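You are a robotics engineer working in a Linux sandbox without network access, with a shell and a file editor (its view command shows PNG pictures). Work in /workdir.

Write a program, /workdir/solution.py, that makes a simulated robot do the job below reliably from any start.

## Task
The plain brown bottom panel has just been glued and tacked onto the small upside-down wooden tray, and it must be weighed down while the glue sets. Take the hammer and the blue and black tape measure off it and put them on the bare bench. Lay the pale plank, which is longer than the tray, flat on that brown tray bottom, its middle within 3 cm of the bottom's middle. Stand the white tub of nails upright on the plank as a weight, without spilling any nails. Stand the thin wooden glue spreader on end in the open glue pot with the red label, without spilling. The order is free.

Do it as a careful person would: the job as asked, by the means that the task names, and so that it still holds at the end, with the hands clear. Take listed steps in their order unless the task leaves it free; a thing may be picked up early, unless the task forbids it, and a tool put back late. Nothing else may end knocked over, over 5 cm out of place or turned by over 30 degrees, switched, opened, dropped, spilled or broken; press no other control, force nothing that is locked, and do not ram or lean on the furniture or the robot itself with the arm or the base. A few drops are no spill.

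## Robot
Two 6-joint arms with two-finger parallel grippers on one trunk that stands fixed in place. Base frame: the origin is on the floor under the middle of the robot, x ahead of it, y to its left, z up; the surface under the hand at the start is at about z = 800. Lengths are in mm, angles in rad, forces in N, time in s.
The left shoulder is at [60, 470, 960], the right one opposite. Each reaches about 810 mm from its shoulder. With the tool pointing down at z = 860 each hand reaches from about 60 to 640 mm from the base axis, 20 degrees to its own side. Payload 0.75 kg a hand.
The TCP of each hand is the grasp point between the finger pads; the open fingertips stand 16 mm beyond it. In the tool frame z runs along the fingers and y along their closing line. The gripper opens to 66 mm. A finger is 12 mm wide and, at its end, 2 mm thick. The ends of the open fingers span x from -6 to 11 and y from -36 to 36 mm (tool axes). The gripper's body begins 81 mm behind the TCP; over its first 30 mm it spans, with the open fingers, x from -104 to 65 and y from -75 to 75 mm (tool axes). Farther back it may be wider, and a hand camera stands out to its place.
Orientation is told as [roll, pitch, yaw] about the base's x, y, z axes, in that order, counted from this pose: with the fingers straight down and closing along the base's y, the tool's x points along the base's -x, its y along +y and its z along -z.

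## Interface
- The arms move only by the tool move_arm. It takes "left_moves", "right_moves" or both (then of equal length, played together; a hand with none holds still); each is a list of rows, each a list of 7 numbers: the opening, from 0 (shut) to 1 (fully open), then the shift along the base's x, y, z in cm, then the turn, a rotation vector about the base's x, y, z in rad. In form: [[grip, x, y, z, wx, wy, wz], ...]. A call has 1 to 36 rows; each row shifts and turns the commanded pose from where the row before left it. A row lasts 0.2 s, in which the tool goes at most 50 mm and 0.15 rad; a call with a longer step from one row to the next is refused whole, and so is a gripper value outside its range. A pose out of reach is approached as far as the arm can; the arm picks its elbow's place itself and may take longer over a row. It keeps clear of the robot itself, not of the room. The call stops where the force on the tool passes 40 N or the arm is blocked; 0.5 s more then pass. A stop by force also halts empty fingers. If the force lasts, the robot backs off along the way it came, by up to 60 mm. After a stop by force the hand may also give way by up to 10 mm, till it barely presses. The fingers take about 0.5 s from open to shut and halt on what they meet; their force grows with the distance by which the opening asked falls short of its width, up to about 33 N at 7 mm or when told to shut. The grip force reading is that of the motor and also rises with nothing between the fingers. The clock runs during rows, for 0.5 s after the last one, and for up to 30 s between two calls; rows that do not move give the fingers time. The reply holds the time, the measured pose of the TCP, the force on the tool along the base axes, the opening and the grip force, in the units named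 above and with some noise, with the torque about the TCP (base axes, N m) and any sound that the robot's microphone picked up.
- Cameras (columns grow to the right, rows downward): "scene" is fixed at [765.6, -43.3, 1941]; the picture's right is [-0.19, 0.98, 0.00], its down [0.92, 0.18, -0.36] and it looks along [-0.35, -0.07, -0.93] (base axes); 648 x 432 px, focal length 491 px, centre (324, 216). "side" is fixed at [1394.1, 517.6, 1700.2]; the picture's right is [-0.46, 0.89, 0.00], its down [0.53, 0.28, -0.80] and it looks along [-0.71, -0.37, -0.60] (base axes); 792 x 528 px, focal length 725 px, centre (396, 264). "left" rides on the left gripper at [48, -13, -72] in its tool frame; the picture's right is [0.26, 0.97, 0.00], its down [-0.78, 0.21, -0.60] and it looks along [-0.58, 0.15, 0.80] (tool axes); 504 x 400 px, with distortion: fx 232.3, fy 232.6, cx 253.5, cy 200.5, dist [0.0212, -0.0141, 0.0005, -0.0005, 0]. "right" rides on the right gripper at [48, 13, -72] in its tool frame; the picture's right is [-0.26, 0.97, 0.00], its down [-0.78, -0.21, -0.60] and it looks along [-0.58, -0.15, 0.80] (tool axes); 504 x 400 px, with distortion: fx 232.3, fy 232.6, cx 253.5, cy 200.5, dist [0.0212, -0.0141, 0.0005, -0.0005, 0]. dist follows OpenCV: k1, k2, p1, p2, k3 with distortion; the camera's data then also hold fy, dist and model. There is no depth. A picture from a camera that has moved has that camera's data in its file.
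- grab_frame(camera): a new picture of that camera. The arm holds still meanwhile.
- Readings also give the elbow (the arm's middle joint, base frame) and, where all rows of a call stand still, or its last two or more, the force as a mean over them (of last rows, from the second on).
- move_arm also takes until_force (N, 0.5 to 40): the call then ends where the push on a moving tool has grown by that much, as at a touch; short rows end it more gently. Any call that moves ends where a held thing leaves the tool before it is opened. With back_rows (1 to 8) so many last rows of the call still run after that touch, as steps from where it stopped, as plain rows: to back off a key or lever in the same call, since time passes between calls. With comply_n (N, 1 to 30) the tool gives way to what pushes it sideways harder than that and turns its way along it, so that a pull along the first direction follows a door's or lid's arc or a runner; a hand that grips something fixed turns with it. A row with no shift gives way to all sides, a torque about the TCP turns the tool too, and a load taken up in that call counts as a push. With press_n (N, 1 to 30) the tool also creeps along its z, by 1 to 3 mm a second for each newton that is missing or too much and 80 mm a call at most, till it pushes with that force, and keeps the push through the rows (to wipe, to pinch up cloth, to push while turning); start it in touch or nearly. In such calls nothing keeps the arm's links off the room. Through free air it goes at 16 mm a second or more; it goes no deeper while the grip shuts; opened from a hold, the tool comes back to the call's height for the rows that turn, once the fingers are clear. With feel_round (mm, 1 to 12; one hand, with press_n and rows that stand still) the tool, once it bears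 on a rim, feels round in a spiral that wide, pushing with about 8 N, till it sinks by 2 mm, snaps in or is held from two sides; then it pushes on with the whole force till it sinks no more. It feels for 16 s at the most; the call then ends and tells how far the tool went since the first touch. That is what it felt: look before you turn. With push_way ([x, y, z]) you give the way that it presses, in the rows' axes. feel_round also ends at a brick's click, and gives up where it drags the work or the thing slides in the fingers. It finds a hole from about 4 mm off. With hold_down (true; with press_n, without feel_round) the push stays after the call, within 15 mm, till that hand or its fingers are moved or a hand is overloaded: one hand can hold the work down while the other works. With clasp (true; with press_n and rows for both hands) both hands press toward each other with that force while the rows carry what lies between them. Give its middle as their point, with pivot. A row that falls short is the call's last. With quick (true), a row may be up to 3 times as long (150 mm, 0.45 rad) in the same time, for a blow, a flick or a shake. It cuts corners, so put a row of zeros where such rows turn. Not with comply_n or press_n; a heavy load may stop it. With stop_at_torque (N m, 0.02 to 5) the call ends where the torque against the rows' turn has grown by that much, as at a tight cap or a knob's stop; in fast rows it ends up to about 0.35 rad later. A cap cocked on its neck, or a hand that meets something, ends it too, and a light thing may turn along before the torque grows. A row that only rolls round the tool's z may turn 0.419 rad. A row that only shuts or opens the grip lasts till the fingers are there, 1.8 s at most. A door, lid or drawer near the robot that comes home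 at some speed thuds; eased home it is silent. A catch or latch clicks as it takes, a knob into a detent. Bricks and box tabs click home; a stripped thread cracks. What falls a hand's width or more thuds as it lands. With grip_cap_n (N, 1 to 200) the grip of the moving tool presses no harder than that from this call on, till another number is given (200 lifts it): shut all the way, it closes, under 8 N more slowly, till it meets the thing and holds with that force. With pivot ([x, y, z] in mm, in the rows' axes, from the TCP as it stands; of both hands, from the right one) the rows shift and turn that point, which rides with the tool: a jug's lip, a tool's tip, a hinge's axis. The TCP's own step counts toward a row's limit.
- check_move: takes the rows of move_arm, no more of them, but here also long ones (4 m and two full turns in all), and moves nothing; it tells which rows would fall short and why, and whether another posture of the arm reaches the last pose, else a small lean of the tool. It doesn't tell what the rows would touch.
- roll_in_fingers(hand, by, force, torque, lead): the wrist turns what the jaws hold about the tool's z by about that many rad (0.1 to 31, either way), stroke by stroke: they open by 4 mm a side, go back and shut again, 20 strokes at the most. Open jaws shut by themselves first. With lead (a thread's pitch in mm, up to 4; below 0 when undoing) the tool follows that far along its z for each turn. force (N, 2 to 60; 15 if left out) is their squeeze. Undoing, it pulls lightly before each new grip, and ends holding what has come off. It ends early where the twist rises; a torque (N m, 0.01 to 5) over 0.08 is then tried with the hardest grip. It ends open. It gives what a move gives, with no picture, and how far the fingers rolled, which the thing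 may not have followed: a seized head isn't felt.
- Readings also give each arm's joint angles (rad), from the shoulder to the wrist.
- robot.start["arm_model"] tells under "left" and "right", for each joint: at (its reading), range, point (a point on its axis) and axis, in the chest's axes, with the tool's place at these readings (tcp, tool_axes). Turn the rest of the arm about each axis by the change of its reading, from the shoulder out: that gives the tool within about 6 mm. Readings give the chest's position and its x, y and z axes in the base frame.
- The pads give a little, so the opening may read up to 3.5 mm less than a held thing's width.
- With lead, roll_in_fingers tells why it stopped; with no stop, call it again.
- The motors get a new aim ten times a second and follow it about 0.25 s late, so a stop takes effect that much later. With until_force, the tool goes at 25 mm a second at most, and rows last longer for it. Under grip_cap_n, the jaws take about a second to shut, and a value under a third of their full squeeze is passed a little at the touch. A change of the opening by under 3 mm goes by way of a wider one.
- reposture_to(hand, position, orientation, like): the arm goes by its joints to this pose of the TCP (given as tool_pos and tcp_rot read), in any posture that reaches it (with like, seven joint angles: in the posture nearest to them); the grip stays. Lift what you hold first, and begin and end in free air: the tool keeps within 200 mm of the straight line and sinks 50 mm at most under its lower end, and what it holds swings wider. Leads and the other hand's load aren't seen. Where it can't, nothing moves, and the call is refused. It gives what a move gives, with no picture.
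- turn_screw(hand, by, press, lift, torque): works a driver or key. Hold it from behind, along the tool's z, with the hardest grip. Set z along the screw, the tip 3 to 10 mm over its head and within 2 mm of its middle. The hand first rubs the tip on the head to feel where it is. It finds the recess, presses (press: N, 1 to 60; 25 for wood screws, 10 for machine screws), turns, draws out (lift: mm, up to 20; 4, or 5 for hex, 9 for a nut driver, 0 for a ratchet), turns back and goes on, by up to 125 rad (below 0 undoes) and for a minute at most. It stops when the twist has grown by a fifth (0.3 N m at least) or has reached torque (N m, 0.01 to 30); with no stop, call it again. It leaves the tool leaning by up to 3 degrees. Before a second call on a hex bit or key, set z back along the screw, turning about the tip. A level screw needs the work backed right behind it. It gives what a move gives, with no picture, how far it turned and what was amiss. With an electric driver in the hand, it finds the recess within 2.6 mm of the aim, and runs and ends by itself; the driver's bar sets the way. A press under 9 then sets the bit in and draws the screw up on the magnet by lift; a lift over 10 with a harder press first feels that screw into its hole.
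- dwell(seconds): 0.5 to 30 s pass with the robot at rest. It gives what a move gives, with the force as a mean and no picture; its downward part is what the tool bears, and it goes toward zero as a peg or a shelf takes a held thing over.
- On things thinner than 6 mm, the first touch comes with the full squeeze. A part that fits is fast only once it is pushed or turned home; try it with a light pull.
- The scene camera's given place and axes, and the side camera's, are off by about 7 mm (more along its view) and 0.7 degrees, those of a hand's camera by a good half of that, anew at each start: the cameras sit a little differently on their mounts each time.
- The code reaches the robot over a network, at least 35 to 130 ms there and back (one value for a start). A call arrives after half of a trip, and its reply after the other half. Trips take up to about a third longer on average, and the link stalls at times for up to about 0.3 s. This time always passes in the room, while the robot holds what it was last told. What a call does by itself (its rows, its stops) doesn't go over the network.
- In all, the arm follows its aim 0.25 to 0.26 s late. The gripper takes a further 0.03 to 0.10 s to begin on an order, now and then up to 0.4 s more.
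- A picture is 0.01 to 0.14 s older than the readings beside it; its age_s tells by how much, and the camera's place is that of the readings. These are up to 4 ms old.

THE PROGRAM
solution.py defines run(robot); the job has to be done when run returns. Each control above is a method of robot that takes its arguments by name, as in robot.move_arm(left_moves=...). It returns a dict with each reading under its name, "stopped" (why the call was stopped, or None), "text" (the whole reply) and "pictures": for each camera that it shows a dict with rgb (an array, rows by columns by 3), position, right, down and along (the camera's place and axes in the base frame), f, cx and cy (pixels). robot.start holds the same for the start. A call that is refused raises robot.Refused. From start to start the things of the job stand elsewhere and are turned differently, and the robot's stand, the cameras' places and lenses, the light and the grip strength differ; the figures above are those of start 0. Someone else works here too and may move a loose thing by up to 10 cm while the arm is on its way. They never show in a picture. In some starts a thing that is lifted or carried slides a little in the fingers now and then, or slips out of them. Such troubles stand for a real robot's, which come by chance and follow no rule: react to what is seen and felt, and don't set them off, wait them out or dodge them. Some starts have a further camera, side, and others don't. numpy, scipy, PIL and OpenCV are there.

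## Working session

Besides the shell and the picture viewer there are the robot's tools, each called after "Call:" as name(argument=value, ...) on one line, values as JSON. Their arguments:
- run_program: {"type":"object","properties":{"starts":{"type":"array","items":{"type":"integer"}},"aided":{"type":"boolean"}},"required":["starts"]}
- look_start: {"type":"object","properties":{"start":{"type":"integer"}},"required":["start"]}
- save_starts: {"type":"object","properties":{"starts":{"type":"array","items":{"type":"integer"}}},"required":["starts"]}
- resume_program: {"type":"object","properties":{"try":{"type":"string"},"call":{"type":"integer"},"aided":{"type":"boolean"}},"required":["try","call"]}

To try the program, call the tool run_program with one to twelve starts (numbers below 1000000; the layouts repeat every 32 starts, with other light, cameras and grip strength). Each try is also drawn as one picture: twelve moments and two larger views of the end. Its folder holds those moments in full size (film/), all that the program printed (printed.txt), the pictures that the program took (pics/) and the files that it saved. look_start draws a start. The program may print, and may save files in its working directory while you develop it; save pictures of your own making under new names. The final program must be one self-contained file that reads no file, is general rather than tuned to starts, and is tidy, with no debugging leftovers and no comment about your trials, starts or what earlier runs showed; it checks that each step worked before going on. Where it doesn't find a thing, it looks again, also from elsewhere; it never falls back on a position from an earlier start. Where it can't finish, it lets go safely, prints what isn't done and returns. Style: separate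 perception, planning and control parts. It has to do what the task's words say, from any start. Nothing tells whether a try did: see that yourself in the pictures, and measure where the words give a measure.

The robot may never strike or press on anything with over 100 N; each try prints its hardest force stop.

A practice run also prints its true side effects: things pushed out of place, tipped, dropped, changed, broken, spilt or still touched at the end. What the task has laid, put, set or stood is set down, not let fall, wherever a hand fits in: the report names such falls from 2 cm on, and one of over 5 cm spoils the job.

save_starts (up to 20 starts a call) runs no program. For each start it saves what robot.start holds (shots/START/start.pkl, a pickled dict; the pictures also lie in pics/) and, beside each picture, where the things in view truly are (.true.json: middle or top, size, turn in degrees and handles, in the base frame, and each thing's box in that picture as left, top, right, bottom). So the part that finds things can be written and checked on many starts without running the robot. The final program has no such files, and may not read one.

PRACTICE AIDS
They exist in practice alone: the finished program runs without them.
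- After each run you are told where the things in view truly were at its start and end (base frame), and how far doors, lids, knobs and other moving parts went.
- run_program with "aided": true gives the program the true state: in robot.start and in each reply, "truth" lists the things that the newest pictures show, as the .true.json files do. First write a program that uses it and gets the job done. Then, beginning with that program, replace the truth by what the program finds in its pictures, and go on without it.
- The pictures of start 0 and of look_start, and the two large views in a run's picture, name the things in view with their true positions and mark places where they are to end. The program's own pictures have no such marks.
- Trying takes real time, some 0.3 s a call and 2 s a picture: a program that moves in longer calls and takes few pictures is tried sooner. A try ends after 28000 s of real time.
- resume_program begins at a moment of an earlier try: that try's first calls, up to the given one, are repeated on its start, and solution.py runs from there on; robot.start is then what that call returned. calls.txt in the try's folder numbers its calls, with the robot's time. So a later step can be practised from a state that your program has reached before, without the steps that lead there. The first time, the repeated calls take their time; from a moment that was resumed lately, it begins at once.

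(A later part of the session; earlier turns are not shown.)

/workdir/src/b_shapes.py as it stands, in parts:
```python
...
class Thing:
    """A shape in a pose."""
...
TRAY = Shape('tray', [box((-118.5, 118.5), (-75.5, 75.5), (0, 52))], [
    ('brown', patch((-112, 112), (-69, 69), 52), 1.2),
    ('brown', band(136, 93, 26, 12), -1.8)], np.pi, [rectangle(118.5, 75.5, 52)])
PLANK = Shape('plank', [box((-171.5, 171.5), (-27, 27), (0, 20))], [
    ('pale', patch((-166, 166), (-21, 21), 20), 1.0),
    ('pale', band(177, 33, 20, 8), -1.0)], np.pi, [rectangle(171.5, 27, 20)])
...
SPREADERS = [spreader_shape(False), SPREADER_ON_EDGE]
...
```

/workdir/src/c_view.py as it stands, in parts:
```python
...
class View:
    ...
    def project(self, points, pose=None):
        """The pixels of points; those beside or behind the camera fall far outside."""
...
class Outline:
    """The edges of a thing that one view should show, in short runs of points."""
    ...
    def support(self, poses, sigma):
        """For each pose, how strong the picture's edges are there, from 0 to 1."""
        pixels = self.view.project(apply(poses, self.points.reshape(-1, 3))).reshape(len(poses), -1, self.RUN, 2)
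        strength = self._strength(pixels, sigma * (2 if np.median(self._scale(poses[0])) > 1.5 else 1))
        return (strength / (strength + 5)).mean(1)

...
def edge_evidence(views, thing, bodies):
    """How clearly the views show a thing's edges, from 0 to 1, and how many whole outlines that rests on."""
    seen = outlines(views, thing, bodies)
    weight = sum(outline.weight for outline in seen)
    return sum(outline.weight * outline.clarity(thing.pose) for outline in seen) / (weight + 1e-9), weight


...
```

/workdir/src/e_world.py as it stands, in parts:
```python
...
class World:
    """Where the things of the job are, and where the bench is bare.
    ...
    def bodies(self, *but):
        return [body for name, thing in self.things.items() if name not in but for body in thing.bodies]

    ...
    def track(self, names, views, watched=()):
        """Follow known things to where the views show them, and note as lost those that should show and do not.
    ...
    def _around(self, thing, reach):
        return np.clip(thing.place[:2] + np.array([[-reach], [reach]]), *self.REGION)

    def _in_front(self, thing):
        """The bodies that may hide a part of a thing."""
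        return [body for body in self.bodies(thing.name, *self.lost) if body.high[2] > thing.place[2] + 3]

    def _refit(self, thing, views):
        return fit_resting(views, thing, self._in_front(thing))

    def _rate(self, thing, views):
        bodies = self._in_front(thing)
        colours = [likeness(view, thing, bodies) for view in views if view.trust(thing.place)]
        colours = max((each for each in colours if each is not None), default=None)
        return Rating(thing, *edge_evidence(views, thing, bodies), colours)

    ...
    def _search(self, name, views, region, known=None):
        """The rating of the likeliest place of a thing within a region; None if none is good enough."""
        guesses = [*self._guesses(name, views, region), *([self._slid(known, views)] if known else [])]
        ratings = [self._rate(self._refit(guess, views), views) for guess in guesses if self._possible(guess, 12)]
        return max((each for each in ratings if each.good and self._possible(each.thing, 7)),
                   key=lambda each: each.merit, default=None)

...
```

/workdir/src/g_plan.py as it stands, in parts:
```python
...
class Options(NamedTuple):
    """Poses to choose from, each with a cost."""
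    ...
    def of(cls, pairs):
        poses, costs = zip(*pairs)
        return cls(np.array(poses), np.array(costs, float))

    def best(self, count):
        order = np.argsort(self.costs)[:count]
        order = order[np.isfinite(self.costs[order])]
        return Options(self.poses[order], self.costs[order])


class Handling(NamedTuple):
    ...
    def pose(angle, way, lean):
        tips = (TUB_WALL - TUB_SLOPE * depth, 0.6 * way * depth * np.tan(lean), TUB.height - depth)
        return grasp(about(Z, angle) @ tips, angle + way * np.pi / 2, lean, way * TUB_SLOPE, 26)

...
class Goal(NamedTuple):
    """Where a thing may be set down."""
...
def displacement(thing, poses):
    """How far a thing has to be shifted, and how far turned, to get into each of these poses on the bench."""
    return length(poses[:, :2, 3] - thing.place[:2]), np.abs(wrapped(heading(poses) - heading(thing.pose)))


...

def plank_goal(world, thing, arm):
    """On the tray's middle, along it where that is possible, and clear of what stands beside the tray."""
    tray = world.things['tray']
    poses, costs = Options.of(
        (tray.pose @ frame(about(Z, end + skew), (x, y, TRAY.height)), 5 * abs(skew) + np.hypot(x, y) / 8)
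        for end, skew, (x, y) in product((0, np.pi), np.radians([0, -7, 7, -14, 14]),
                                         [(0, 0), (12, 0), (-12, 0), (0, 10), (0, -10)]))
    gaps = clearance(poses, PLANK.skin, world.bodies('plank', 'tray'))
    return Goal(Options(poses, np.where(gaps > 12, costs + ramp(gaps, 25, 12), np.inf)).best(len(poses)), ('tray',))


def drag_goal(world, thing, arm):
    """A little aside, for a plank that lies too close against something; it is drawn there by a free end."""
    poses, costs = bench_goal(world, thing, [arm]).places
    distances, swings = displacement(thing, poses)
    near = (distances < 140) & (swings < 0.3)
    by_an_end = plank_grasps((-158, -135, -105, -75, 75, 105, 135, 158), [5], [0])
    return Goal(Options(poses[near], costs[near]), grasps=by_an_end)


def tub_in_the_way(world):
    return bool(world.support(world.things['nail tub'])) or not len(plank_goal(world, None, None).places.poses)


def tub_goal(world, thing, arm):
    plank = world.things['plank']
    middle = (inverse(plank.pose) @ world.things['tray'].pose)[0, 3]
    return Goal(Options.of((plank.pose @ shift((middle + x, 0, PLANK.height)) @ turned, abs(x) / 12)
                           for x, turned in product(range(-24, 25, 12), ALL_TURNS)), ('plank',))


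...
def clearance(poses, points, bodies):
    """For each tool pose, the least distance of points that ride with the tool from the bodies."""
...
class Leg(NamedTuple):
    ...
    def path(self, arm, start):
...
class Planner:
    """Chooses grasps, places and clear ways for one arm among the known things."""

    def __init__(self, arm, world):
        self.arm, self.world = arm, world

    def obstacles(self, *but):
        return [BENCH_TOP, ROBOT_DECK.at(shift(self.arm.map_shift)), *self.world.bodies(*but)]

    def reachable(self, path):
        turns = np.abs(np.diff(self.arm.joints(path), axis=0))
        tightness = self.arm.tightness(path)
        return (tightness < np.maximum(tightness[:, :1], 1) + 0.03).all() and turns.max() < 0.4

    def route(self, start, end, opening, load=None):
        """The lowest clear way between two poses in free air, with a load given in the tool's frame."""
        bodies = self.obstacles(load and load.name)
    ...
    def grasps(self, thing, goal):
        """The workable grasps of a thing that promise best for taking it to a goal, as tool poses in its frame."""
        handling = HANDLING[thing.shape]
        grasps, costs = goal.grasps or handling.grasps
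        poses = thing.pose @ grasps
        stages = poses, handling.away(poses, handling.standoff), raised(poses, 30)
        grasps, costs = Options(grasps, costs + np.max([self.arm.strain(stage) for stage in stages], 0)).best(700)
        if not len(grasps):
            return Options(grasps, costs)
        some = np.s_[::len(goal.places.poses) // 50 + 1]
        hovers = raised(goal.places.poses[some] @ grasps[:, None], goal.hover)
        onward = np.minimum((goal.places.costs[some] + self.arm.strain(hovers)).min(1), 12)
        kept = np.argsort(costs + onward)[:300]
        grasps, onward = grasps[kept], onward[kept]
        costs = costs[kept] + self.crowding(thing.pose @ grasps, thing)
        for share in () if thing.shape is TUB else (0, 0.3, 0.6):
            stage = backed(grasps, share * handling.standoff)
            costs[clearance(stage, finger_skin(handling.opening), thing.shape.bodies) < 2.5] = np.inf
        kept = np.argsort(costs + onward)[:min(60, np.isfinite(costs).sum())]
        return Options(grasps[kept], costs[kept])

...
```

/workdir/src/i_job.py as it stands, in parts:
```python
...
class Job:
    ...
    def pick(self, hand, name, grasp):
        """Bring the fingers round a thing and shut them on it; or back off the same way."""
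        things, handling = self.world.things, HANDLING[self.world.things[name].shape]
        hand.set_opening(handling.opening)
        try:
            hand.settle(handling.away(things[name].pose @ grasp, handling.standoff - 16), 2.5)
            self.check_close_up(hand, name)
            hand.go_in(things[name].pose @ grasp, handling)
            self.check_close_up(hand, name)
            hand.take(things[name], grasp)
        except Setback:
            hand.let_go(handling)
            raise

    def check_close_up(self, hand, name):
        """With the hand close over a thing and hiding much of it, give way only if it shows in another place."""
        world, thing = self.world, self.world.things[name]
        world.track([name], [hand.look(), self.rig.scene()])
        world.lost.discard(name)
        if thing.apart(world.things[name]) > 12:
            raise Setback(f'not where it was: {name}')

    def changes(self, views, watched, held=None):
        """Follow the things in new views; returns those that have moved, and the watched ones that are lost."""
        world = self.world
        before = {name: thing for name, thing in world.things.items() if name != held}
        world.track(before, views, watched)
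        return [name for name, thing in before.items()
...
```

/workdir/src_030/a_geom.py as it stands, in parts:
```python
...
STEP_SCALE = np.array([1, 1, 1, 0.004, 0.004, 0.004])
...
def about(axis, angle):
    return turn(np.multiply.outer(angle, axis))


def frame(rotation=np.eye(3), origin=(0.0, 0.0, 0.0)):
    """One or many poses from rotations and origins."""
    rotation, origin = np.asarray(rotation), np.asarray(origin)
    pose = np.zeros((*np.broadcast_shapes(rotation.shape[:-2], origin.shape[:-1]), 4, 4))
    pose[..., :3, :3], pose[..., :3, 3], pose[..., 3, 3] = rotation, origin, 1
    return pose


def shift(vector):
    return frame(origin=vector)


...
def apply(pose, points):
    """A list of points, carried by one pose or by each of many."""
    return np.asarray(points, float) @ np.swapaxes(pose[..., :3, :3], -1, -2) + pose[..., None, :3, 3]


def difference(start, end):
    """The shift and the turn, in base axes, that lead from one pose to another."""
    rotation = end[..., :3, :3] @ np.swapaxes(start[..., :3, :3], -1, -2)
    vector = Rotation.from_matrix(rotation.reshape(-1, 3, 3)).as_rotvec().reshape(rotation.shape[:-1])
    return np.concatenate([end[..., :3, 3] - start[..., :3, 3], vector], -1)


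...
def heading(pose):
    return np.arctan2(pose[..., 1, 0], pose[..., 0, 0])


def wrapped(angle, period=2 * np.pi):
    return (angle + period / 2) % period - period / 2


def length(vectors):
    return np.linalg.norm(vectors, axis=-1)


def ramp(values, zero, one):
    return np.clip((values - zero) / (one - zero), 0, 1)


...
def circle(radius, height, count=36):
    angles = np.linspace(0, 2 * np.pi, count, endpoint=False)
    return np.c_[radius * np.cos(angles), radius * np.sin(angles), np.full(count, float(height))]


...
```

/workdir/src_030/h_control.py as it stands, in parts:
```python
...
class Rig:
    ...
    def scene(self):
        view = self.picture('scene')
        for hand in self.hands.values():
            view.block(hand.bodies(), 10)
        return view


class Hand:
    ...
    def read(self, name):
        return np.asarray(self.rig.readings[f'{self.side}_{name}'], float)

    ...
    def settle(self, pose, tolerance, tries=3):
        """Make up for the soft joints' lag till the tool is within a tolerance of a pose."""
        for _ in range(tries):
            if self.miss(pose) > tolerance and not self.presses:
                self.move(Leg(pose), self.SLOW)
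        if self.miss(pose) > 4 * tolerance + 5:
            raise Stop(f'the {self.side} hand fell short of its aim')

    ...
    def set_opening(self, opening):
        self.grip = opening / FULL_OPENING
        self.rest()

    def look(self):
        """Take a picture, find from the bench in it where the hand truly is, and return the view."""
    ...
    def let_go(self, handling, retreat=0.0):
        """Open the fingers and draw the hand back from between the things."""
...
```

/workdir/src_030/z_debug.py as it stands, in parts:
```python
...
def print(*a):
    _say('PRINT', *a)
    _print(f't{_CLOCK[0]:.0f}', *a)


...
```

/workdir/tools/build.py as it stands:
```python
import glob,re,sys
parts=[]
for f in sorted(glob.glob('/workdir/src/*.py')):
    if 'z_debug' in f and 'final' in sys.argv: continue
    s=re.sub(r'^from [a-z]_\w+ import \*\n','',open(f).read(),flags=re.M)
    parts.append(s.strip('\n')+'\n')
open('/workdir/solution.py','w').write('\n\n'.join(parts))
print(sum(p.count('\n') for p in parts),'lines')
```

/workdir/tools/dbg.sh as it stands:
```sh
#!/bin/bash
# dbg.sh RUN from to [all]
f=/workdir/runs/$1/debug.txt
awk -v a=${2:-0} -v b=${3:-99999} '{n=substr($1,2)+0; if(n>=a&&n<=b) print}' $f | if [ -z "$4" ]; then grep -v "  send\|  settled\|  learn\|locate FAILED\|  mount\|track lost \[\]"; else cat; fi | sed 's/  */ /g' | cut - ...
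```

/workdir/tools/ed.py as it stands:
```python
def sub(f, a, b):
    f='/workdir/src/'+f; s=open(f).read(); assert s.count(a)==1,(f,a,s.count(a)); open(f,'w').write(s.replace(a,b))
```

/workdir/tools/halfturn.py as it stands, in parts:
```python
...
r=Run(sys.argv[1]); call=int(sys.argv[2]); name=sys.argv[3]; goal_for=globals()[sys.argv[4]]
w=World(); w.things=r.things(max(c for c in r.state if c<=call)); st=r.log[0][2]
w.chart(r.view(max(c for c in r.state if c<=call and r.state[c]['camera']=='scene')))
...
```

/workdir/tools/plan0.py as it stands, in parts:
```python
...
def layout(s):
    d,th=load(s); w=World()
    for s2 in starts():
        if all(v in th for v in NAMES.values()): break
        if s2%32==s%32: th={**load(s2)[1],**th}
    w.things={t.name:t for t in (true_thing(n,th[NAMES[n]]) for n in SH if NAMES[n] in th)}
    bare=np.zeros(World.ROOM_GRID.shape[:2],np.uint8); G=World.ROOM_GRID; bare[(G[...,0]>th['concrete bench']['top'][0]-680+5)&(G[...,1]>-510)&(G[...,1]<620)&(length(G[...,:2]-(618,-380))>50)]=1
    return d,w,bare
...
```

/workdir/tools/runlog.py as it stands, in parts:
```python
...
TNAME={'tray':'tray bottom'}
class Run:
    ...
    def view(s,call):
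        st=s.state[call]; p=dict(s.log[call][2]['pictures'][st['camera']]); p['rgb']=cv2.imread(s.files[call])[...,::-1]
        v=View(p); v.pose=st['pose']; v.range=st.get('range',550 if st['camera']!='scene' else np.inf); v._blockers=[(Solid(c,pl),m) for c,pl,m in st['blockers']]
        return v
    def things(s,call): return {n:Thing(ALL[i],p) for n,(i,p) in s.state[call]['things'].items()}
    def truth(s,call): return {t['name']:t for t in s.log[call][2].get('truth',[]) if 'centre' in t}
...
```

```bash
cd /workdir/tools; export OMP_NUM_THREADS=1; W=250 ./dbg.sh 034_start30511 100 112 all | grep "track\|PLAN" ; sed -i 's/w.things=r.things(max(c for c in r.state if c<=call))/w.things=r.things(min(c for c in r.state if c>call))/' halfturn.py; python3 halfturn.py 034_start30511 101 plank plank_goal 2>&1 | tail -40
```

```text
[101 t241] track lost [] ['tray [ 558. -103. 826.] 90', 'plank [ 332. -140. 810.] 90', 'nail tub [608. 114. 827.] 0', 'tape meas [ 541. -355. 834.] 94', 'hammer [ 405. -356. 812.] -120', 'glue pot [339. 204. 858.] 0', 'glue spre [508. 386. 804.] 90']
[101 t241] PLAN plank plank_goal ('right', 5.8, 'tips', array([0. , 0. , 9.2]), 'z', array([-4.7, 1.2, -8.8]), 'direct', True)
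[106 t283] track lost [] ['tray [ 558. -103. 826.] 90', 'plank [ 332. -145. 810.] 90', 'nail tub [608. 114. 827.] 0', 'tape meas [ 541. -355. 834.] 94', 'hammer [ 405. -356. 812.] -120', 'glue pot [339. 204. 858.] 0', 'glue spre [508. 386. 804.] 90']
[109 t288] track lost [] ['tray [ 558. -103. 826.] 90', 'plank [ 332. -140. 810.] 90', 'nail tub [608. 114. 827.] 0', 'tape meas [ 541. -355. 834.] 94', 'hammer [ 405. -356. 812.] -120', 'glue pot [339. 204. 858.] 0', 'glue spre [508. 386. 804.] 90']
tray [ 558. -103.  826.] 90.0
plank [ 332. -140.  810.] 90.0
nail tub [608. 114. 827.] 0.0
tape measure [ 541. -355.  834.] 94.0
hammer [ 405. -356.  812.] -120.0
glue pot [339. 204. 858.] 0.0
glue spreader [508. 386. 804.] 90.0
right places 4 [3.3 3.3 3.6 3.6]
grasps 60
   1.6 [-1.2 -4.7 -8.8] [ 0.6 -8.8  4.7] [0.  0.  9.2]
   1.55 [-1.2 -4.7 -8.8] [-0.6  8.8 -4.7] [0.  0.  9.2]
   1.84 [-1.9 -3.4 -9.2] [ 0.6 -9.4  3.4] [ 0.   0.  10.7]
   1.84 [-1.9 -3.4 -9.2] [-0.6  9.4 -3.4] [ 0.   0.  10.7]
   1.31 [-1.3 -3.4 -9.3] [ 0.4 -9.4  3.4] [0.  0.  8.5]
   1.01 [-0.6 -4.7 -8.8] [ 0.3 -8.8  4.7] [0. 0. 7.]
   2.22 [-1.8 -4.7 -8.7] [-0.9  8.8 -4.6] [ 0.   0.  11.3]
   1.31 [-1.3 -3.4 -9.3] [-0.4  9.4 -3.4] [0.  0.  8.5]
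6.16 hold 2 z [-1.9 -3.4 -9.2] yaw -76.0 [ 548. -103.  852.] stretch 518.0 568.0 561.0 top 900.0
6.27 hold 4 z [-1.3 -3.4 -9.3] yaw -76.0 [ 548. -103.  852.] stretch 510.0 575.0 573.0 top 898.0
6.35 hold 11 z [ 2.   1.7 -9.7] yaw 104.0 [ 548. -103.  852.] stretch 378.0 572.0 572.0 top 901.0
6.48 hold 13 z [ 2.   1.7 -9.7] yaw 104.0 [ 548. -103.  852.] stretch 383.0 575.0 575.0 top 902.0
6.60 hold 2 z [-1.9 -3.4 -9.2] yaw -76.0 [ 558. -115.  852.] stretch 518.0 569.0 563.0 top 900.0
6.63 hold 10 z [-2.  -1.7 -9.7] yaw -76.0 [ 548. -103.  852.] stretch 492.0 572.0 572.0 top 901.0
6.69 hold 16 z [ 0.6  4.7 -8.8] yaw 104.0 [ 548. -103.  852.] stretch 348.0 577.0 577.0 top 895.0
6.73 hold 17 z [ 1.3  3.4 -9.3] yaw 104.0 [ 548. -103.  852.] stretch 359.0 573.0 573.0 top 898.0
6.78 hold 22 z [ 1.3  3.4 -9.3] yaw 104.0 [ 548. -103.  852.] stretch 364.0 575.0 575.0 top 901.0
6.80 hold 21 z [ 0.6  4.7 -8.8] yaw 104.0 [ 548. -103.  852.] stretch 352.0 579.0 579.0 top 899.0
left places 4 [3.3 3.3 3.6 3.6]
grasps 60
   1.94 [-0.  -4.7 -8.8] [-0.  -8.8  4.7] [15.  0.  5.]
   2.08 [-0.  -5.6 -8.3] [ 0.   8.3 -5.6] [0.  0.  5.2]
   2.1 [-0.  -4.7 -8.8] [-0.  -8.8  4.7] [30.  0.  5.]
   2.15 [-0.  -5.6 -8.3] [ 0.   8.3 -5.6] [ 0.  0. 10.]
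   2.16 [-0.  -5.6 -8.3] [ 0.   8.3 -5.6] [15.   0.   5.2]
   2.21 [ 0.5 -5.6 -8.3] [ 0.4  8.3 -5.6] [0.  0.  7.4]
   2.24 [-0.  -5.6 -8.3] [ 0.   8.3 -5.6] [15.  0. 10.]
   2.25 [-0.  -4.7 -8.8] [ 0.   8.8 -4.7] [30.  0.  5.]
```

```bash
cd /workdir; awk '{n=substr($1,2)+0; if(n>=331&&n<=400) print}' runs/034_start30511/debug.txt | grep "track\|PRINT\|FAILED" | sed "s/\['tray.*'glue spre/spre/" | cut -c1-120; cd tools; python3 - <<'E'
from runlog import *
r=Run('034_start30511')
for c in sorted(r.state):
    if 331<=c<=400: print(c,r.state[c]['camera'],round(r.state[c]['range']) if r.state[c]['range']<1e9 else '',r.truth(c).get('glue spreader',{}).get('centre'),end=' | ')
E
```

```text
[331 t698] track lost [] spre [508. 386. 804.] 90']
[334 t715] track lost [] spre [508. 386. 804.] 90']
[338 t720] track lost [] spre [508. 386. 804.] 90']
[342 t725] track lost [] spre [508. 386. 804.] 90']
[346 t729]   locate FAILED
[347 t729] track lost [] spre [509. 369. 804.] 90']
[350 t734] PRINT Setback: not where it was: glue spreader
[357 t747] track lost [] spre [508. 386. 804.] 90']
[360 t764] track lost [] spre [508. 386. 804.] 90']
[363 t769] track lost [] spre [508. 386. 804.] 90']
[368 t775] track lost [] spre [508. 386. 804.] 90']
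[372 t779]   locate FAILED
[373 t779] track lost [] spre [508. 370. 804.] 90']
[377 t786] PRINT Setback: not where it was: glue spreader
[383 t798] track lost [] spre [508. 384. 804.] 90']
[386 t813] track lost [] spre [508. 384. 804.] 90']
[389 t817] track lost [] spre [509. 384. 804.] 90']
[393 t823] track lost [] spre [509. 384. 804.] 90']
[397 t826]   locate FAILED
[398 t826] track lost [] spre [509. 384. 804.] 90']
[400 t830]   locate FAILED
331 scene  [506.0, 379.0, 805.0] | 333 left 550 [506.0, 379.0, 805.0] | 334 scene  [506.0, 379.0, 805.0] | 337 left 550 [506.0, 379.0, 805.0] | 338 scene  [506.0, 379.0, 805.0] | 341 left 550 [506.0, 379.0, 805.0] | 342 scene  [506.0, 379.0, 805.0] | 346 left 550 [506.0, 379.0, 805.0] | 347 scene  [506.0, 379.0, 805.0] | 357 scene  [506.0, 379.0, 805.0] | 359 left 550 [506.0, 379.0, 805.0] | 360 scene  [506.0, 379.0, 805.0] | 362 left 550 [506.0, 379.0, 805.0] | 363 scene  [506.0, 379.0, 805.0] | 367 left 550 [506.0, 379.0, 805.0] | 368 scene  [506.0, 379.0, 805.0] | 372 left 550 [506.0, 379.0, 805.0] | 373 scene  [506.0, 379.0, 805.0] | 383 scene  [506.0, 379.0, 805.0] | 385 left 550 [506.0, 379.0, 805.0] | 386 scene  [506.0, 379.0, 805.0] | 388 left 550 [506.0, 379.0, 805.0] | 389 scene  [506.0, 379.0, 805.0] | 392 left 550 [506.0, 379.0, 805.0] | 393 scene  [506.0, 379.0, 805.0] | 397 left 550 [506.0, 379.0, 805.0] | 398 scene  [506.0, 379.0, 805.0] | 400 left 550 [507.0, 379.0, 805.0] | 
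```

```bash
cd /workdir/tools; export OMP_NUM_THREADS=1; cat > close0.py <<'E'
from runlog import *
r=Run(sys.argv[1]); name=sys.argv[2]; ims=[]
for c in map(int,sys.argv[3:]):
    w=World(); w.things=r.things(c); V=[r.view(c),r.view(c+1)]; t=w.things[name]
    f=lambda k:k and f'{k.thing.middle.round()} {np.degrees(heading(k.thing.pose)):.1f} e{k.edges:.2f} w{k.weight:.2f} c{k.colours} m{k.merit:.2f}'
    k=w._rate(t,V); print(c,'known',f(k)); re=w._rate(w._refit(t,V),V); print('  refit',f(re))
    o=w._search(name,V,w._around(t,130),t); print('  other',f(o))
    for v in V:
        print('   view',np.round(edge_evidence([v],t,w._in_front(t)),2),o and np.round(edge_evidence([v],o.thing,w._in_front(t)),2))
        im=cv2.resize(v.rgb[...,::-1].copy(),None,fx=2,fy=2)
        for th,col in ((t,(0,255,0)),(o and o.thing,(0,0,255))):
            if th:
                O=Outline(v,th,w._in_front(t))
                for p in v.project(apply(th.pose,O.points.reshape(-1,3)))[::2]: cv2.circle(im,(int(2*p[0]+.5),int(2*p[1]+.5)),1,col,-1)
        if v is V[1]:
            p=(2*v.project(t.middle)).astype(int); im=cv2.resize(im[max(0,p[1]-130):p[1]+130,max(0,p[0]-164):p[0]+164],(1008,800))
        ims.append(cv2.resize(im,(756,600)))
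cv2.imwrite('/workdir/view/close.png',np.vstack([np.hstack(ims[i:i+2]) for i in range(0,len(ims),2)]))
E
python3 close0.py 034_start30511 'glue spreader' 346
```

```text
346 known [508. 386. 804.] 90.2 e0.57 w0.92 c0.6531015038490295 m0.27
  refit [509. 386. 804.] 90.0 e0.58 w0.92 c0.6420310139656067 m0.28
  other [509. 369. 804.] 90.1 e0.62 w0.82 c0.7974336743354797 m0.34
   view [0.6 0.9] [0.6 0.8]
   view [0. 0.] [0. 0.]
```

View /workdir/view/close.png

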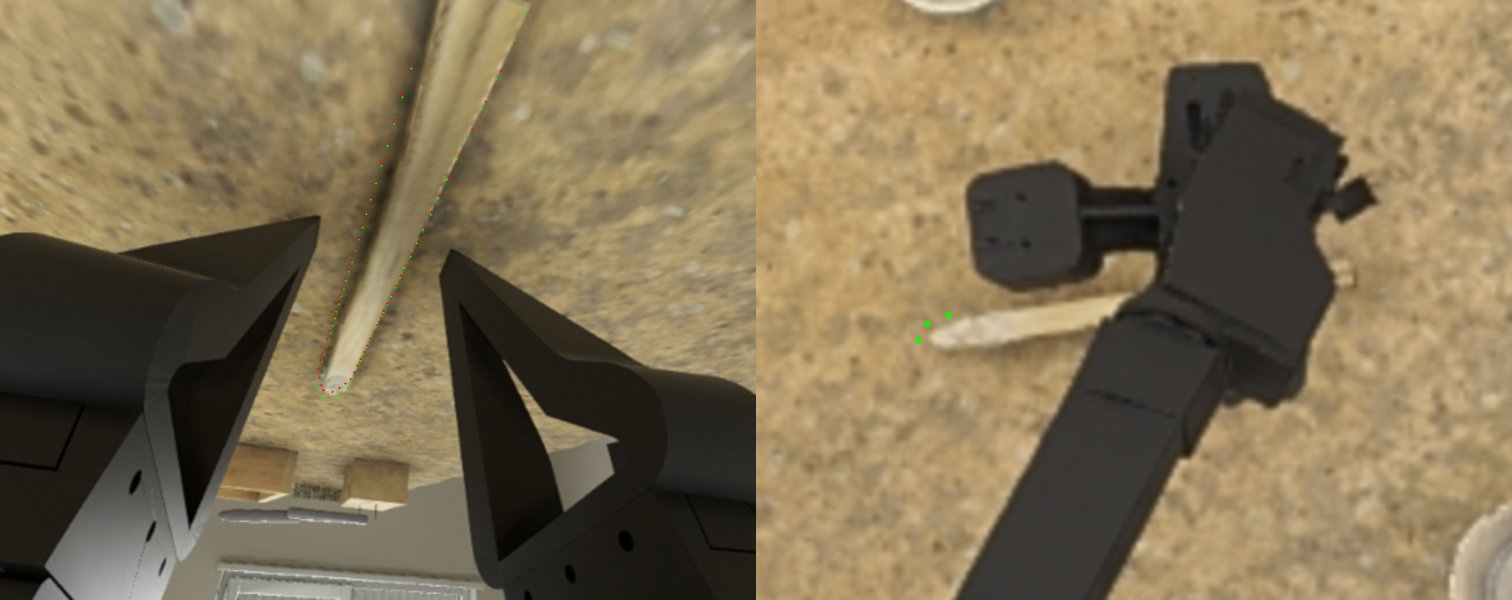

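```bash
cd /workdir/tools; export OMP_NUM_THREADS=1; cat > alarms.py <<'E'
from runlog import *
import re
for d in sorted(os.listdir('/workdir/runs')):
    f=f'/workdir/runs/{d}/debug.txt'
    if not os.path.exists(f) or int(d[:3])<int(sys.argv[1]) or not os.path.exists(f'/workdir/runs/{d}/log.pkl'): continue
    lines=open(f).read().split('\n'); r=None; plan=0
    for l in lines:
        if ' PLAN ' in l: plan=int(l[1:].split()[0])
        m=re.search(r'PRINT (Setback: not where it was|Not where it was|Setback: the fingers missed the):? (.*)',l)
        if not m: continue
        r=r or Run(d); c=int(l[1:].split()[0])
        for n in m.group(2).split(', '):
            tn=TNAME.get(n,n); T=[(k,r.truth(k)[tn]) for k in sorted(r.state) if plan-3<=k<=c+12 and tn in r.truth(k)]
            if not T: print(d,c,m.group(1),n,'no truth'); continue
            a=T[0][1]; b=[t for k,t in T if k<=c][-1]; dv=(np.array(b['centre'])-a['centre'])@about(Z,np.radians(a['yaw']))
            s0=[k for k in r.state if k<c-1]; s1=[k for k in r.state if k>c]
            p0=r.things(max(k for k in r.state if k<=c))[n]; p1=r.things(min(s1))[n]; e=(p1.middle-p0.middle)@p0.pose[:3,:3]
            print(d,c,'CLOSE' if 'not where' in m.group(1) else 'MISS ' if 'missed' in m.group(1) else 'far  ',n,'true',dv[:2].round(),round(wrapped(b['yaw']-a['yaw'],360)),'seen',e[:2].round(),round(np.degrees(wrapped(heading(p1.pose)-heading(p0.pose),np.pi))))
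E
python3 alarms.py 20
```

```text
020_start92 63 CLOSE hammer true [0. 0.] 0 seen [-1. 15.] 2
020_start95 101 CLOSE hammer true [0. 0.] 0 seen [ 2. 15.] 1
020_start95 154 CLOSE glue spreader true [0. 0.] 0 seen [-29.   1.] 1
020_start95 163 CLOSE glue spreader true [0. 0.] 0 seen [-29.   0.] 1
020_start95 172 CLOSE glue spreader true [0. 0.] 0 seen [-17.   1.] 1
020_start95 181 CLOSE glue spreader true [0. 0.] 0 seen [-24.   1.] 1
020_start95 190 CLOSE glue spreader true [0. 0.] 0 seen [-39.   0.] 2
020_start95 199 CLOSE glue spreader true [0. 0.] 0 seen [-30.   0.] 1
020_start95 208 CLOSE glue spreader true [0. 0.] 0 seen [-21.   1.] 1
021_start130 106 far   glue spreader true [-34. -45.] 2 seen [36. 45.] 2
021_start131 186 CLOSE glue spreader true [24. 65.] -6 seen [-28. -61.] -8
021_start138 146 far   plank true [-66. -44.] -1 seen [-46. -32.] -1
021_start138 150 far   plank true [-72. -49.] -1 seen [-24. -17.] 0
021_start95 271 CLOSE glue spreader true [0. 0.] 0 seen [ 8. -8.] 6
025_start139 140 far   hammer true [0. 0.] 0 seen [-5.  8.] 5
025_start140 139 far   hammer true [0. 0.] 0 seen [-4.  7.] 5
025_start140 221 far   glue spreader true [0. 0.] 0 seen [19. -0.] 1
025_start140 226 far   glue spreader true [0. 0.] 0 seen [-27.   3.] -3
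025_start141 350 MISS  glue spreader true [0. 0.] 0 seen [0. 0.] 0
025_start141 378 MISS  glue spreader true [0. 0.] 0 seen [0. 0.] 0
025_start141 406 MISS  glue spreader true [0. 0.] 0 seen [0. 0.] 0
025_start141 435 MISS  glue spreader true [0. 0.] 0 seen [0. 0.] 0
025_start141 462 MISS  glue spreader true [0. 0.] 0 seen [0. 0.] 0
025_start141 474 far   glue spreader true [0. 0.] 0 seen [23.  1.] 1
025_start141 495 MISS  glue spreader true [0. 0.] 0 seen [0. 0.] 0
025_start143 274 MISS  glue spreader true [0. 0.] 0 seen [0. 0.] 0
025_start143 312 far   glue spreader true [0. 0.] 0 seen [-81. -91.] -65
025_start143 317 far   glue spreader true [0. 0.] 0 seen [0. 0.] 0
025_start143 371 MISS  glue spreader true [0. 0.] 0 seen [0. 0.] 0
025_start143 426 MISS  glue spreader true [0. 0.] 0 seen [0. 0.] 0
025_start143 482 MISS  glue spreader true [0. 0.] 0 seen [0. 0.] 0
025_start143 493 far   glue spreader true [0. 0.] 0 seen [0. 0.] 0
025_start144 419 MISS  glue spreader true [0. 0.] 0 seen [0. 0.] 0
025_start144 445 MISS  glue spreader true [0. 0.] 0 seen [0. 0.] 0
025_start144 472 MISS  glue spreader true [0. 0.] 0 seen [0. 0.] 0
025_start144 499 MISS  glue spreader true [0. 0.] 0 seen [0. 0.] 0
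025_start144 508 far   glue spreader true [0. 0.] 0 seen [0. 0.] 0
025_start144 525 far   glue spreader true [0. 0.] 0 seen [0. 0.] 0
026_start141 298 CLOSE glue spreader true [0. 0.] 0 seen [-12.  -0.] 0
026_start142 106 far   plank true [52. 61.] 1 seen [53. 61.] 1
026_start144 183 far   plank true [0. 0.] 0 seen [8. 4.] -1
027_start165 112 far   plank true [52. 11.] 0 seen [49. 10.] 1
027_start166 232 CLOSE glue spreader true [-39. -47.] 2 seen [36. 34.] 1
027_start169 64 far   hammer true [0. 0.] 0 seen [-0. 18.] 0
027_start175 111 far   plank true [-52.   6.] 0 seen [-53.   5.] 0
027_start188 103 far   plank true [75. -9.] 0 seen [65. -7.] -1
028_start161 115 far   plank true [-92.  14.] 0 seen [-93.   9.] -1
028_start166 235 MISS  glue spreader true [-49. -71.] 4 seen [0. 0.] 0
030_start162 111 CLOSE plank true [ 47. -55.] 0 seen [ 44. -58.] -1
030_start164 197 far   glue spreader true [  6. -64.] 3 seen [-13.  59.] 4
030_start172 196 far   glue spreader true [ 57. -33.] 0 seen [-58.  30.] -2
030_start178 193 far   glue spreader true [-51.   1.] 0 seen [44. -1.] 0
031_start181 100 far   plank true [-73.  -9.] 0 seen [-66.  -5.] 0
031_start190 114 far   glue spreader true [0. 0.] 0 seen [ 4. 16.] 0
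033_start30016 111 far   plank true [68. 74.] 1 seen [67. 73.] 1
033_start30115 63 far   hammer true [0. 0.] 0 seen [-0. 19.] 0
033_start30148 113 far   plank true [-60.   7.] 0 seen [-60.   7.] 0
033_start30181 108 far   plank true [94.  6.] 0 seen [51.  4.] 0
033_start30181 112 far   plank true [94.  6.] 0 seen [43.  1.] -1
033_start30247 114 far   plank true [-49. -44.] -1 seen [0. 0.] 0
034_start30445 62 far   hammer true [0. 0.] 0 seen [-5. 13.] 1
034_start30445 235 far   glue spreader true [46. 56.] 3 seen [-44. -54.] 0
034_start30511 350 CLOSE glue spreader true [0. 0.] 0 seen [-17.  -0.] 0
034_start30511 377 CLOSE glue spreader true [0. 0.] 0 seen [-17.  -1.] 0
034_start30577 221 far   glue spreader true [ 25. -92.] 0 seen [-25.  81.] -1
034_start30610 107 far   plank true [-84.  48.] 1 seen [-7. 50.] 1
034_start30610 111 far   plank true [-84.  48.] 1 seen [-77.   0.] -1
```

```bash
cd /workdir; export OMP_NUM_THREADS=1; cat > /tmp/e.py <<'E'
import sys; sys.path.insert(0,'/workdir/tools')
from ed import sub
sub('i_job.py','''        """With the hand close over a thing and hiding much of it, give way only if it shows in another place."""
        world, thing = self.world, self.world.things[name]
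        world.track([name], [hand.look(), self.rig.scene()])
        world.lost.discard(name)
''','''        """With the hand close over a thing and hiding much of it, give way only if it shows in another place.

        The spreader's ends show poorly from there, so a small shift along itself is not believed.
        """
        world, thing = self.world, self.world.things[name]
        world.track([name], [hand.look(), self.rig.scene()])
        world.lost.discard(name)
        seen = world.things[name]
        slide = (thing.middle - seen.middle) @ seen.pose[:3, 0]
        if seen.shape in SPREADERS and abs(slide) < 36:
            world.things[name] = Thing(seen.shape, seen.pose @ shift(slide * X))
''')
sub('i_job.py','''        except Setback:
            hand.let_go(handling)
            raise
''','''        except Setback:
            hand.planner.failures.append(aim)
            hand.let_go(handling)
            raise
''')
sub('i_job.py','''        hand.set_opening(handling.opening)
        try:
            hand.settle(handling.away(things[name].pose @ grasp, handling.standoff - 16), 2.5)
''','''        aim = things[name].pose @ grasp
        hand.set_opening(handling.opening)
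        try:
            hand.settle(handling.away(aim, handling.standoff - 16), 2.5)
''')
sub('g_plan.py','''    """Chooses grasps, places and clear ways for one arm among the known things."""

    def __init__(self, arm, world):
        self.arm, self.world = arm, world
''','''    """Chooses grasps, places and clear ways for one arm among the known things.

    failures    the tool poses at which a grasp has failed; others are preferred to them
    """

    def __init__(self, arm, world):
        self.arm, self.world, self.failures = arm, world, []
''')
sub('g_plan.py','''        poses = thing.pose @ grasps
        stages =''','''        poses = thing.pose @ grasps
        for failure in self.failures:
            costs = costs + ramp(length(difference(poses, failure) / STEP_SCALE), 70, 0)
        stages =''')
sub('g_plan.py','''    gaps = clearance(poses, PLANK.skin, world.bodies('plank', 'tray'))
''','''    costs += ramp(displacement(thing, poses)[1], 0.5 * np.pi, 0.8 * np.pi)
    gaps = clearance(poses, PLANK.skin, world.bodies('plank', 'tray'))
''')
sub('g_plan.py','''to get into each of these poses on the bench.''','''seen from above, to get into each of these poses.''')
sub('g_plan.py','''    return bool(world.support(world.things['nail tub'])) or not len(plank_goal(world, None, None).places.poses)
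''','''    """Whether the tub stands where the plank is to lie, or leaves it only a poor place."""
    costs = plank_goal(world, world.things['plank'], None).places.costs
    return bool(world.support(world.things['nail tub'])) or not (costs < 3).any()
''')
E
python3 /tmp/e.py; awk 'length>120{print FILENAME":"FNR": "length": "$0}' src/[a-i]*.py; cd tools; python3 - <<'E'
from plan0 import *
for s in range(32):
    d,w,b=layout(s); 
    w2=World(); w2.things={n:t for n,t in w.things.items() if n not in('hammer','tape measure')}
    c=plank_goal(w2,w.things['plank'],None).places.costs
    print(s,len(c),c[:1].round(1),end=' | ')
E
```

```text
0 28 [0.6] | 1 38 [1.] | 2 50 [0.] | 3 42 [0.8] | 4 42 [0.1] | 5 42 [0.5] | 6 50 [0.] | 7 40 [0.4] | 8 50 [0.] | 9 42 [0.1] | 10 0 [] | 11 24 [1.2] | 12 50 [0.] | 13 24 [1.6] | 14 50 [0.] | 15 4 [3.1] | 16 0 [] | 17 2 [3.5] | 18 50 [0.] | 19 40 [0.9] | 20 50 [0.] | 21 0 [] | 22 0 [] | 23 50 [0.] | 24 50 [0.] | 25 2 [3.5] | 26 6 [2.2] | 27 50 [0.] | 28 50 [0.] | 29 0 [] | 30 0 [] | 31 0 [] | 
```

```bash
cd /workdir; export OMP_NUM_THREADS=1; python3 - <<'E'
import re
f='/workdir/src/g_plan.py'; s=open(f).read()
a=s.index('def plank_goal('); b=s.index('def drag_goal(')
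s=s[:a]+'''def plank_places(tray):
    """On the tray's middle, at best along it."""
    return Options.of(
        (tray.pose @ frame(about(Z, end + skew), (x, y, TRAY.height)), 5 * abs(skew) + np.hypot(x, y) / 8)
        for end, skew, (x, y) in product((0, np.pi), np.radians([0, -7, 7, -14, 14]),
                                         [(0, 0), (12, 0), (-12, 0), (0, 10), (0, -10)]))


def plank_goal(world, thing, arm):
    """On the tray, clear of what stands beside it, and at best without a half turn on the way."""
    poses, costs = plank_places(world.things['tray'])
    gaps = clearance(poses, PLANK.skin, world.bodies('plank', 'tray'))
    costs += ramp(gaps, 25, 12) + ramp(displacement(thing, poses)[1], 0.5 * np.pi, 0.8 * np.pi)
    return Goal(Options(poses, np.where(gaps > 12, costs, np.inf)).best(len(poses)), ('tray',))


'''+s[b:]
a=s.index("    costs = plank_goal(world, world.things['plank']"); b=s.index('def tub_goal(')
s=s[:a]+'''    tub, (poses, costs) = world.things['nail tub'], plank_places(world.things['tray'])
    return bool(world.support(tub)) or clearance(poses[costs < 2], PLANK.skin, tub.bodies).max() < 14


'''+s[b:]
open(f,'w').write(s)
E
cd tools; time python3 plan0.py
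```

```text
  0 | me r4.1 l46 t0 x0 | ha l6.3 l-20 t0 x0 d255 S565/565/495 | pl l4.0 l-27 t11 x0 23s S499/570/570 | tu l0.9 l-19 | sp l2.0 l20 t0 x-42 S537/577/299
  1 | me r2.6 l34 t0 x0 | ha r12.0 l52 t0 x0 d313 S570/572/284 | pl r6.7 l-28 t0 x-45 25s S406/576/576 | tu l2.4 l-0 h99 16s | tu r1.2 l-27 S457/558/558 | sp l1.5 l30 t0 x-42
  2 | me r1.8 l-0 t0 x0 | ha r3.2 l-20 t0 x26 d249 S554/558/305 | pl r0.5 l-10 t0 x0 | tu l1.3 l-0 h99 14s | tu r0.2 l-0 | sp l1.6 l30 t0 x-42
  3 | me r2.2 l-20 t0 x0 | ha r5.9 l34 t6 x26 d264 S563/566/327 | pl r2.4 l-28 t0 x0 h151 S487/580/561 | tu l0.3 l-0 | sp l0.6 l30 t0 x-42
  4 | me r1.9 l-10 t0 x0 | ha r5.0 l-28 t6 x26 d265 S569/572/340 | pl r1.8 l-28 t0 x0 S435/567/567 | tu l1.5 l-27 S467/560/560 | sp l1.9 l10 t0 x-42
  5 | me r2.7 l-20 t0 x0 | ha l5.9 l28 t0 x0 d358 S557/564/259 | pl r3.3 l-28 t0 x-15 S344/569/566 | tu l0.7 l-19 | sp l1.1 l30 t0 x-42 S539/575/362
  6 | me r3.4 l-0 t0 x0 | ha r6.1 l-20 t0 x0 d312 S560/560/479 | pl r2.9 l10 t11 x0 | tu l1.8 l19 h99 16s S549/566/543 | tu r0.2 l-0 | sp l2.8 l-0 t0 x-42 S464/564/428
  7 | me r1.9 l-0 t0 x0 | ha r3.5 l-28 t0 x26 d255 | pl r1.2 l20 t0 x0 | tu l1.3 l-0 h99 18s | tu r0.2 l-0 | sp l2.0 l10 t0 x-42
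  8 | me r2.0 l-0 t0 x0 | ha r3.2 l-28 t0 x26 d266 S562/562/338 | pl r1.5 l20 t0 x0 S282/556/556 | tu l1.3 l-0 h99 16s | tu r0.1 l-0 | sp l1.1 l30 t0 x-42
  9 | me r2.6 l-10 t0 x0 | ha r9.0 l40 t0 x0 d277 S562/564/377 | pl r2.4 l-28 t0 x0 S381/560/560 | tu l1.4 l-0 15s | tu r0.2 l-0 | sp l0.7 l30 t0 x-42
 10 | me r1.9 l-0 t0 x0 | ha r3.0 l-28 t0 x26 d282 S558/558/342 | tu l1.4 l-0 | pl r1.0 l-20 t0 x0 | tu l0.7 l-19 | sp l2.7 l-0 t0 x-42
 11 | me r2.7 l-10 t0 x0 | ha l6.6 l40 t0 x0 h99 d283 S554/571/474 | pl r3.2 l-28 t0 x0 S371/562/562 | tu l1.4 l27 S450/562/562 | sp l1.0 l30 t0 x-42
 12 | me r2.0 l-0 t0 x0 | ha r4.0 l-28 t0 x26 d257 | pl r0.9 l-20 t0 x0 S359/559/559 | tu l3.5 l39 S452/571/571 | sp l1.5 l30 t0 x-42
 13 | me r2.0 l-0 t0 x0 | ha r3.6 l-28 t0 x26 d185 S558/558/412 | pl r2.6 l-20 t0 x0 S296/556/556 | tu l2.1 l19 h99 S554/571/455 | tu r0.1 l-0 | sp l1.2 l30 t0 x-42 S522/559/542
 14 | me r3.1 l-0 t0 x0 | ha r5.7 l-20 t0 x26 d260 S560/560/377 | pl r0.7 l-20 t0 x0 | tu l1.3 l-0 h99 17s | tu r0.1 l-0 | sp l1.8 l10 t0 x-42
 15 | me r2.0 l-10 t0 x0 | ha r4.8 l-28 t0 x0 d250 S569/572/388 | tu l2.6 l-10 | pl r1.8 l-28 t0 x0 S346/569/569 | tu l1.2 l-0 10s | tu r0.1 l-0 | sp l1.1 l20 t0 x-42 S497/562/301
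 16 | me r2.1 l-20 t0 x0 | ha r6.8 l34 t6 x26 d266 S578/581/346 | tu l2.5 l-0 | pl r2.9 l-28 t0 x0 S447/568/568 | tu l0.8 l-19 | sp l1.4 l10 t0 x-42
 17 | me r2.6 l-10 t0 x0 | ha r5.4 l-28 t0 x26 d294 S563/564/547 | tu l1.3 l-0 | pl r2.6 l-10 t11 x0 S400/561/561 | tu l2.6 l33 S434/572/572 | sp l1.6 l30 t0 x-42
 18 | me r2.0 l-0 t0 x0 | ha r3.9 l-28 t0 x26 d248 S565/568/350 | pl r0.6 l-20 t0 x0 | tu l1.3 l-0 h99 21s | tu r0.1 l-0 | sp l2.6 l-0 t0 x-42
 19 | me r2.6 l-0 t0 x0 | ha r3.6 l-10 t0 x26 d281 | pl r2.8 l-0 t8 x0 | tu r3.6 l39 S557/569/461 | sp l0.7 l30 t0 x-42
 20 | me r1.8 l-0 t0 x0 | ha r4.1 l-28 t0 x26 d260 S564/564/330 | pl r1.5 l-20 t0 x0 S370/569/569 | tu l2.4 l33 S478/570/570 | sp l2.7 l-0 t0 x-58
 21 | me r2.1 l-20 t0 x0 | ha r6.0 l34 t6 x26 d268 S569/569/340 | tu l2.2 l-0 | pl r3.0 l-28 t0 x0 S362/569/569 | tu l1.4 l-19 S261/563/563 | sp l1.1 l30 t0 x-42
 22 | me r2.2 l-0 t0 x0 | ha r2.9 l-28 t0 x26 d282 | tu l2.1 l-0 h164 | pl r0.8 l20 t0 x0 h151 S364/572/550 | tu l0.9 l-19 h146 S266/563/546 | sp l1.7 l10 t0 x-42
 23 | me r3.1 l-20 t0 x0 | ha r7.8 l34 t0 x0 d238 S563/563/522 | pl r2.4 l-28 t4 x0 S344/572/572 | tu l1.4 l-0 20s | tu r0.2 l-0 S547/565/549 | sp l0.7 l30 t0 x-42
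 24 | me r1.9 l-10 t0 x0 | ha r5.9 l34 t6 x26 d277 S562/565/353 | pl r1.7 l-28 t0 x0 h151 S469/580/560 | tu l0.3 l-0 | sp l0.8 l30 t0 x-42
 25 | me r3.3 l-0 t0 x0 | ha r5.8 l-20 t0 x26 d386 S556/556/380 | tu l1.5 l-0 | pl r1.9 l-0 t8 x0 | tu l1.4 l-0 h99 12s | tu r0.2 l-0 | sp l2.2 l10 t0 x-42 S533/575/425
 26 | me r3.4 l-20 t0 x0 | ha l7.7 l46 t0 x0 d295 S557/557/285 | tu l1.9 l-0 | pl r3.9 l-28 t0 x-15 S390/573/573 | tu l3.9 l39 S517/577/577 | sp l3.6 l-0 t0 x-42
 27 | me r1.8 l-0 t0 x0 | ha r3.5 l-28 t0 x26 d261 S567/570/342 | pl r0.8 l-20 t0 x0 S400/557/557 | tu l3.7 l39 S463/574/574 | sp l0.6 l30 t0 x-42
 28 | me r3.0 l-10 t0 x0 | ha r7.1 l-28 t0 x26 d248 S571/571/473 | pl r1.9 l28 t4 x0 S315/558/555 | tu l1.6 l10 h99 9s S517/572/554 | tu r0.3 l-0 | sp l0.6 l30 t0 x-42
 29 | me r2.1 l-10 t0 x0 | ha r5.6 l34 t6 x26 d271 S562/565/334 | tu l1.3 l-0 | pl r1.6 l-28 t0 x0 S508/571/571 | tu l1.3 l-27 S444/556/556 | sp l0.9 l20 t0 x-42
 30 | me r3.2 l-0 t0 x0 | ha r5.7 l-20 t0 x26 d281 S564/568/547 | tu l5.4 l-0 h129 | pl r2.7 l10 t11 x0 | tu l1.4 l-0 h164 21s | tu r0.1 l-0 | sp l1.8 l20 t0 x-42
 31 | me r2.6 l-20 t0 x0 | ha l2.1 l10 t0 x26 d267 | tu l3.2 l-0 | pl l2.2 l10 t8 x0 | tu l0.3 l-0 | sp l2.1 l10 t0 x-42
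real	6m32.455s
user	11m33.536s
sys	0m29.136s
```

```bash
cd /workdir; python3 tools/build.py; python3 -c "
import solution
print([s%32 for s in [30511, 2351, 40017, 40057, 40090, 40122, 30808, 30875, 30908, 30941, 30974, 31007]])"
```

```text
2102 lines
[15, 15, 17, 25, 26, 26, 24, 27, 28, 29, 30, 31]
```

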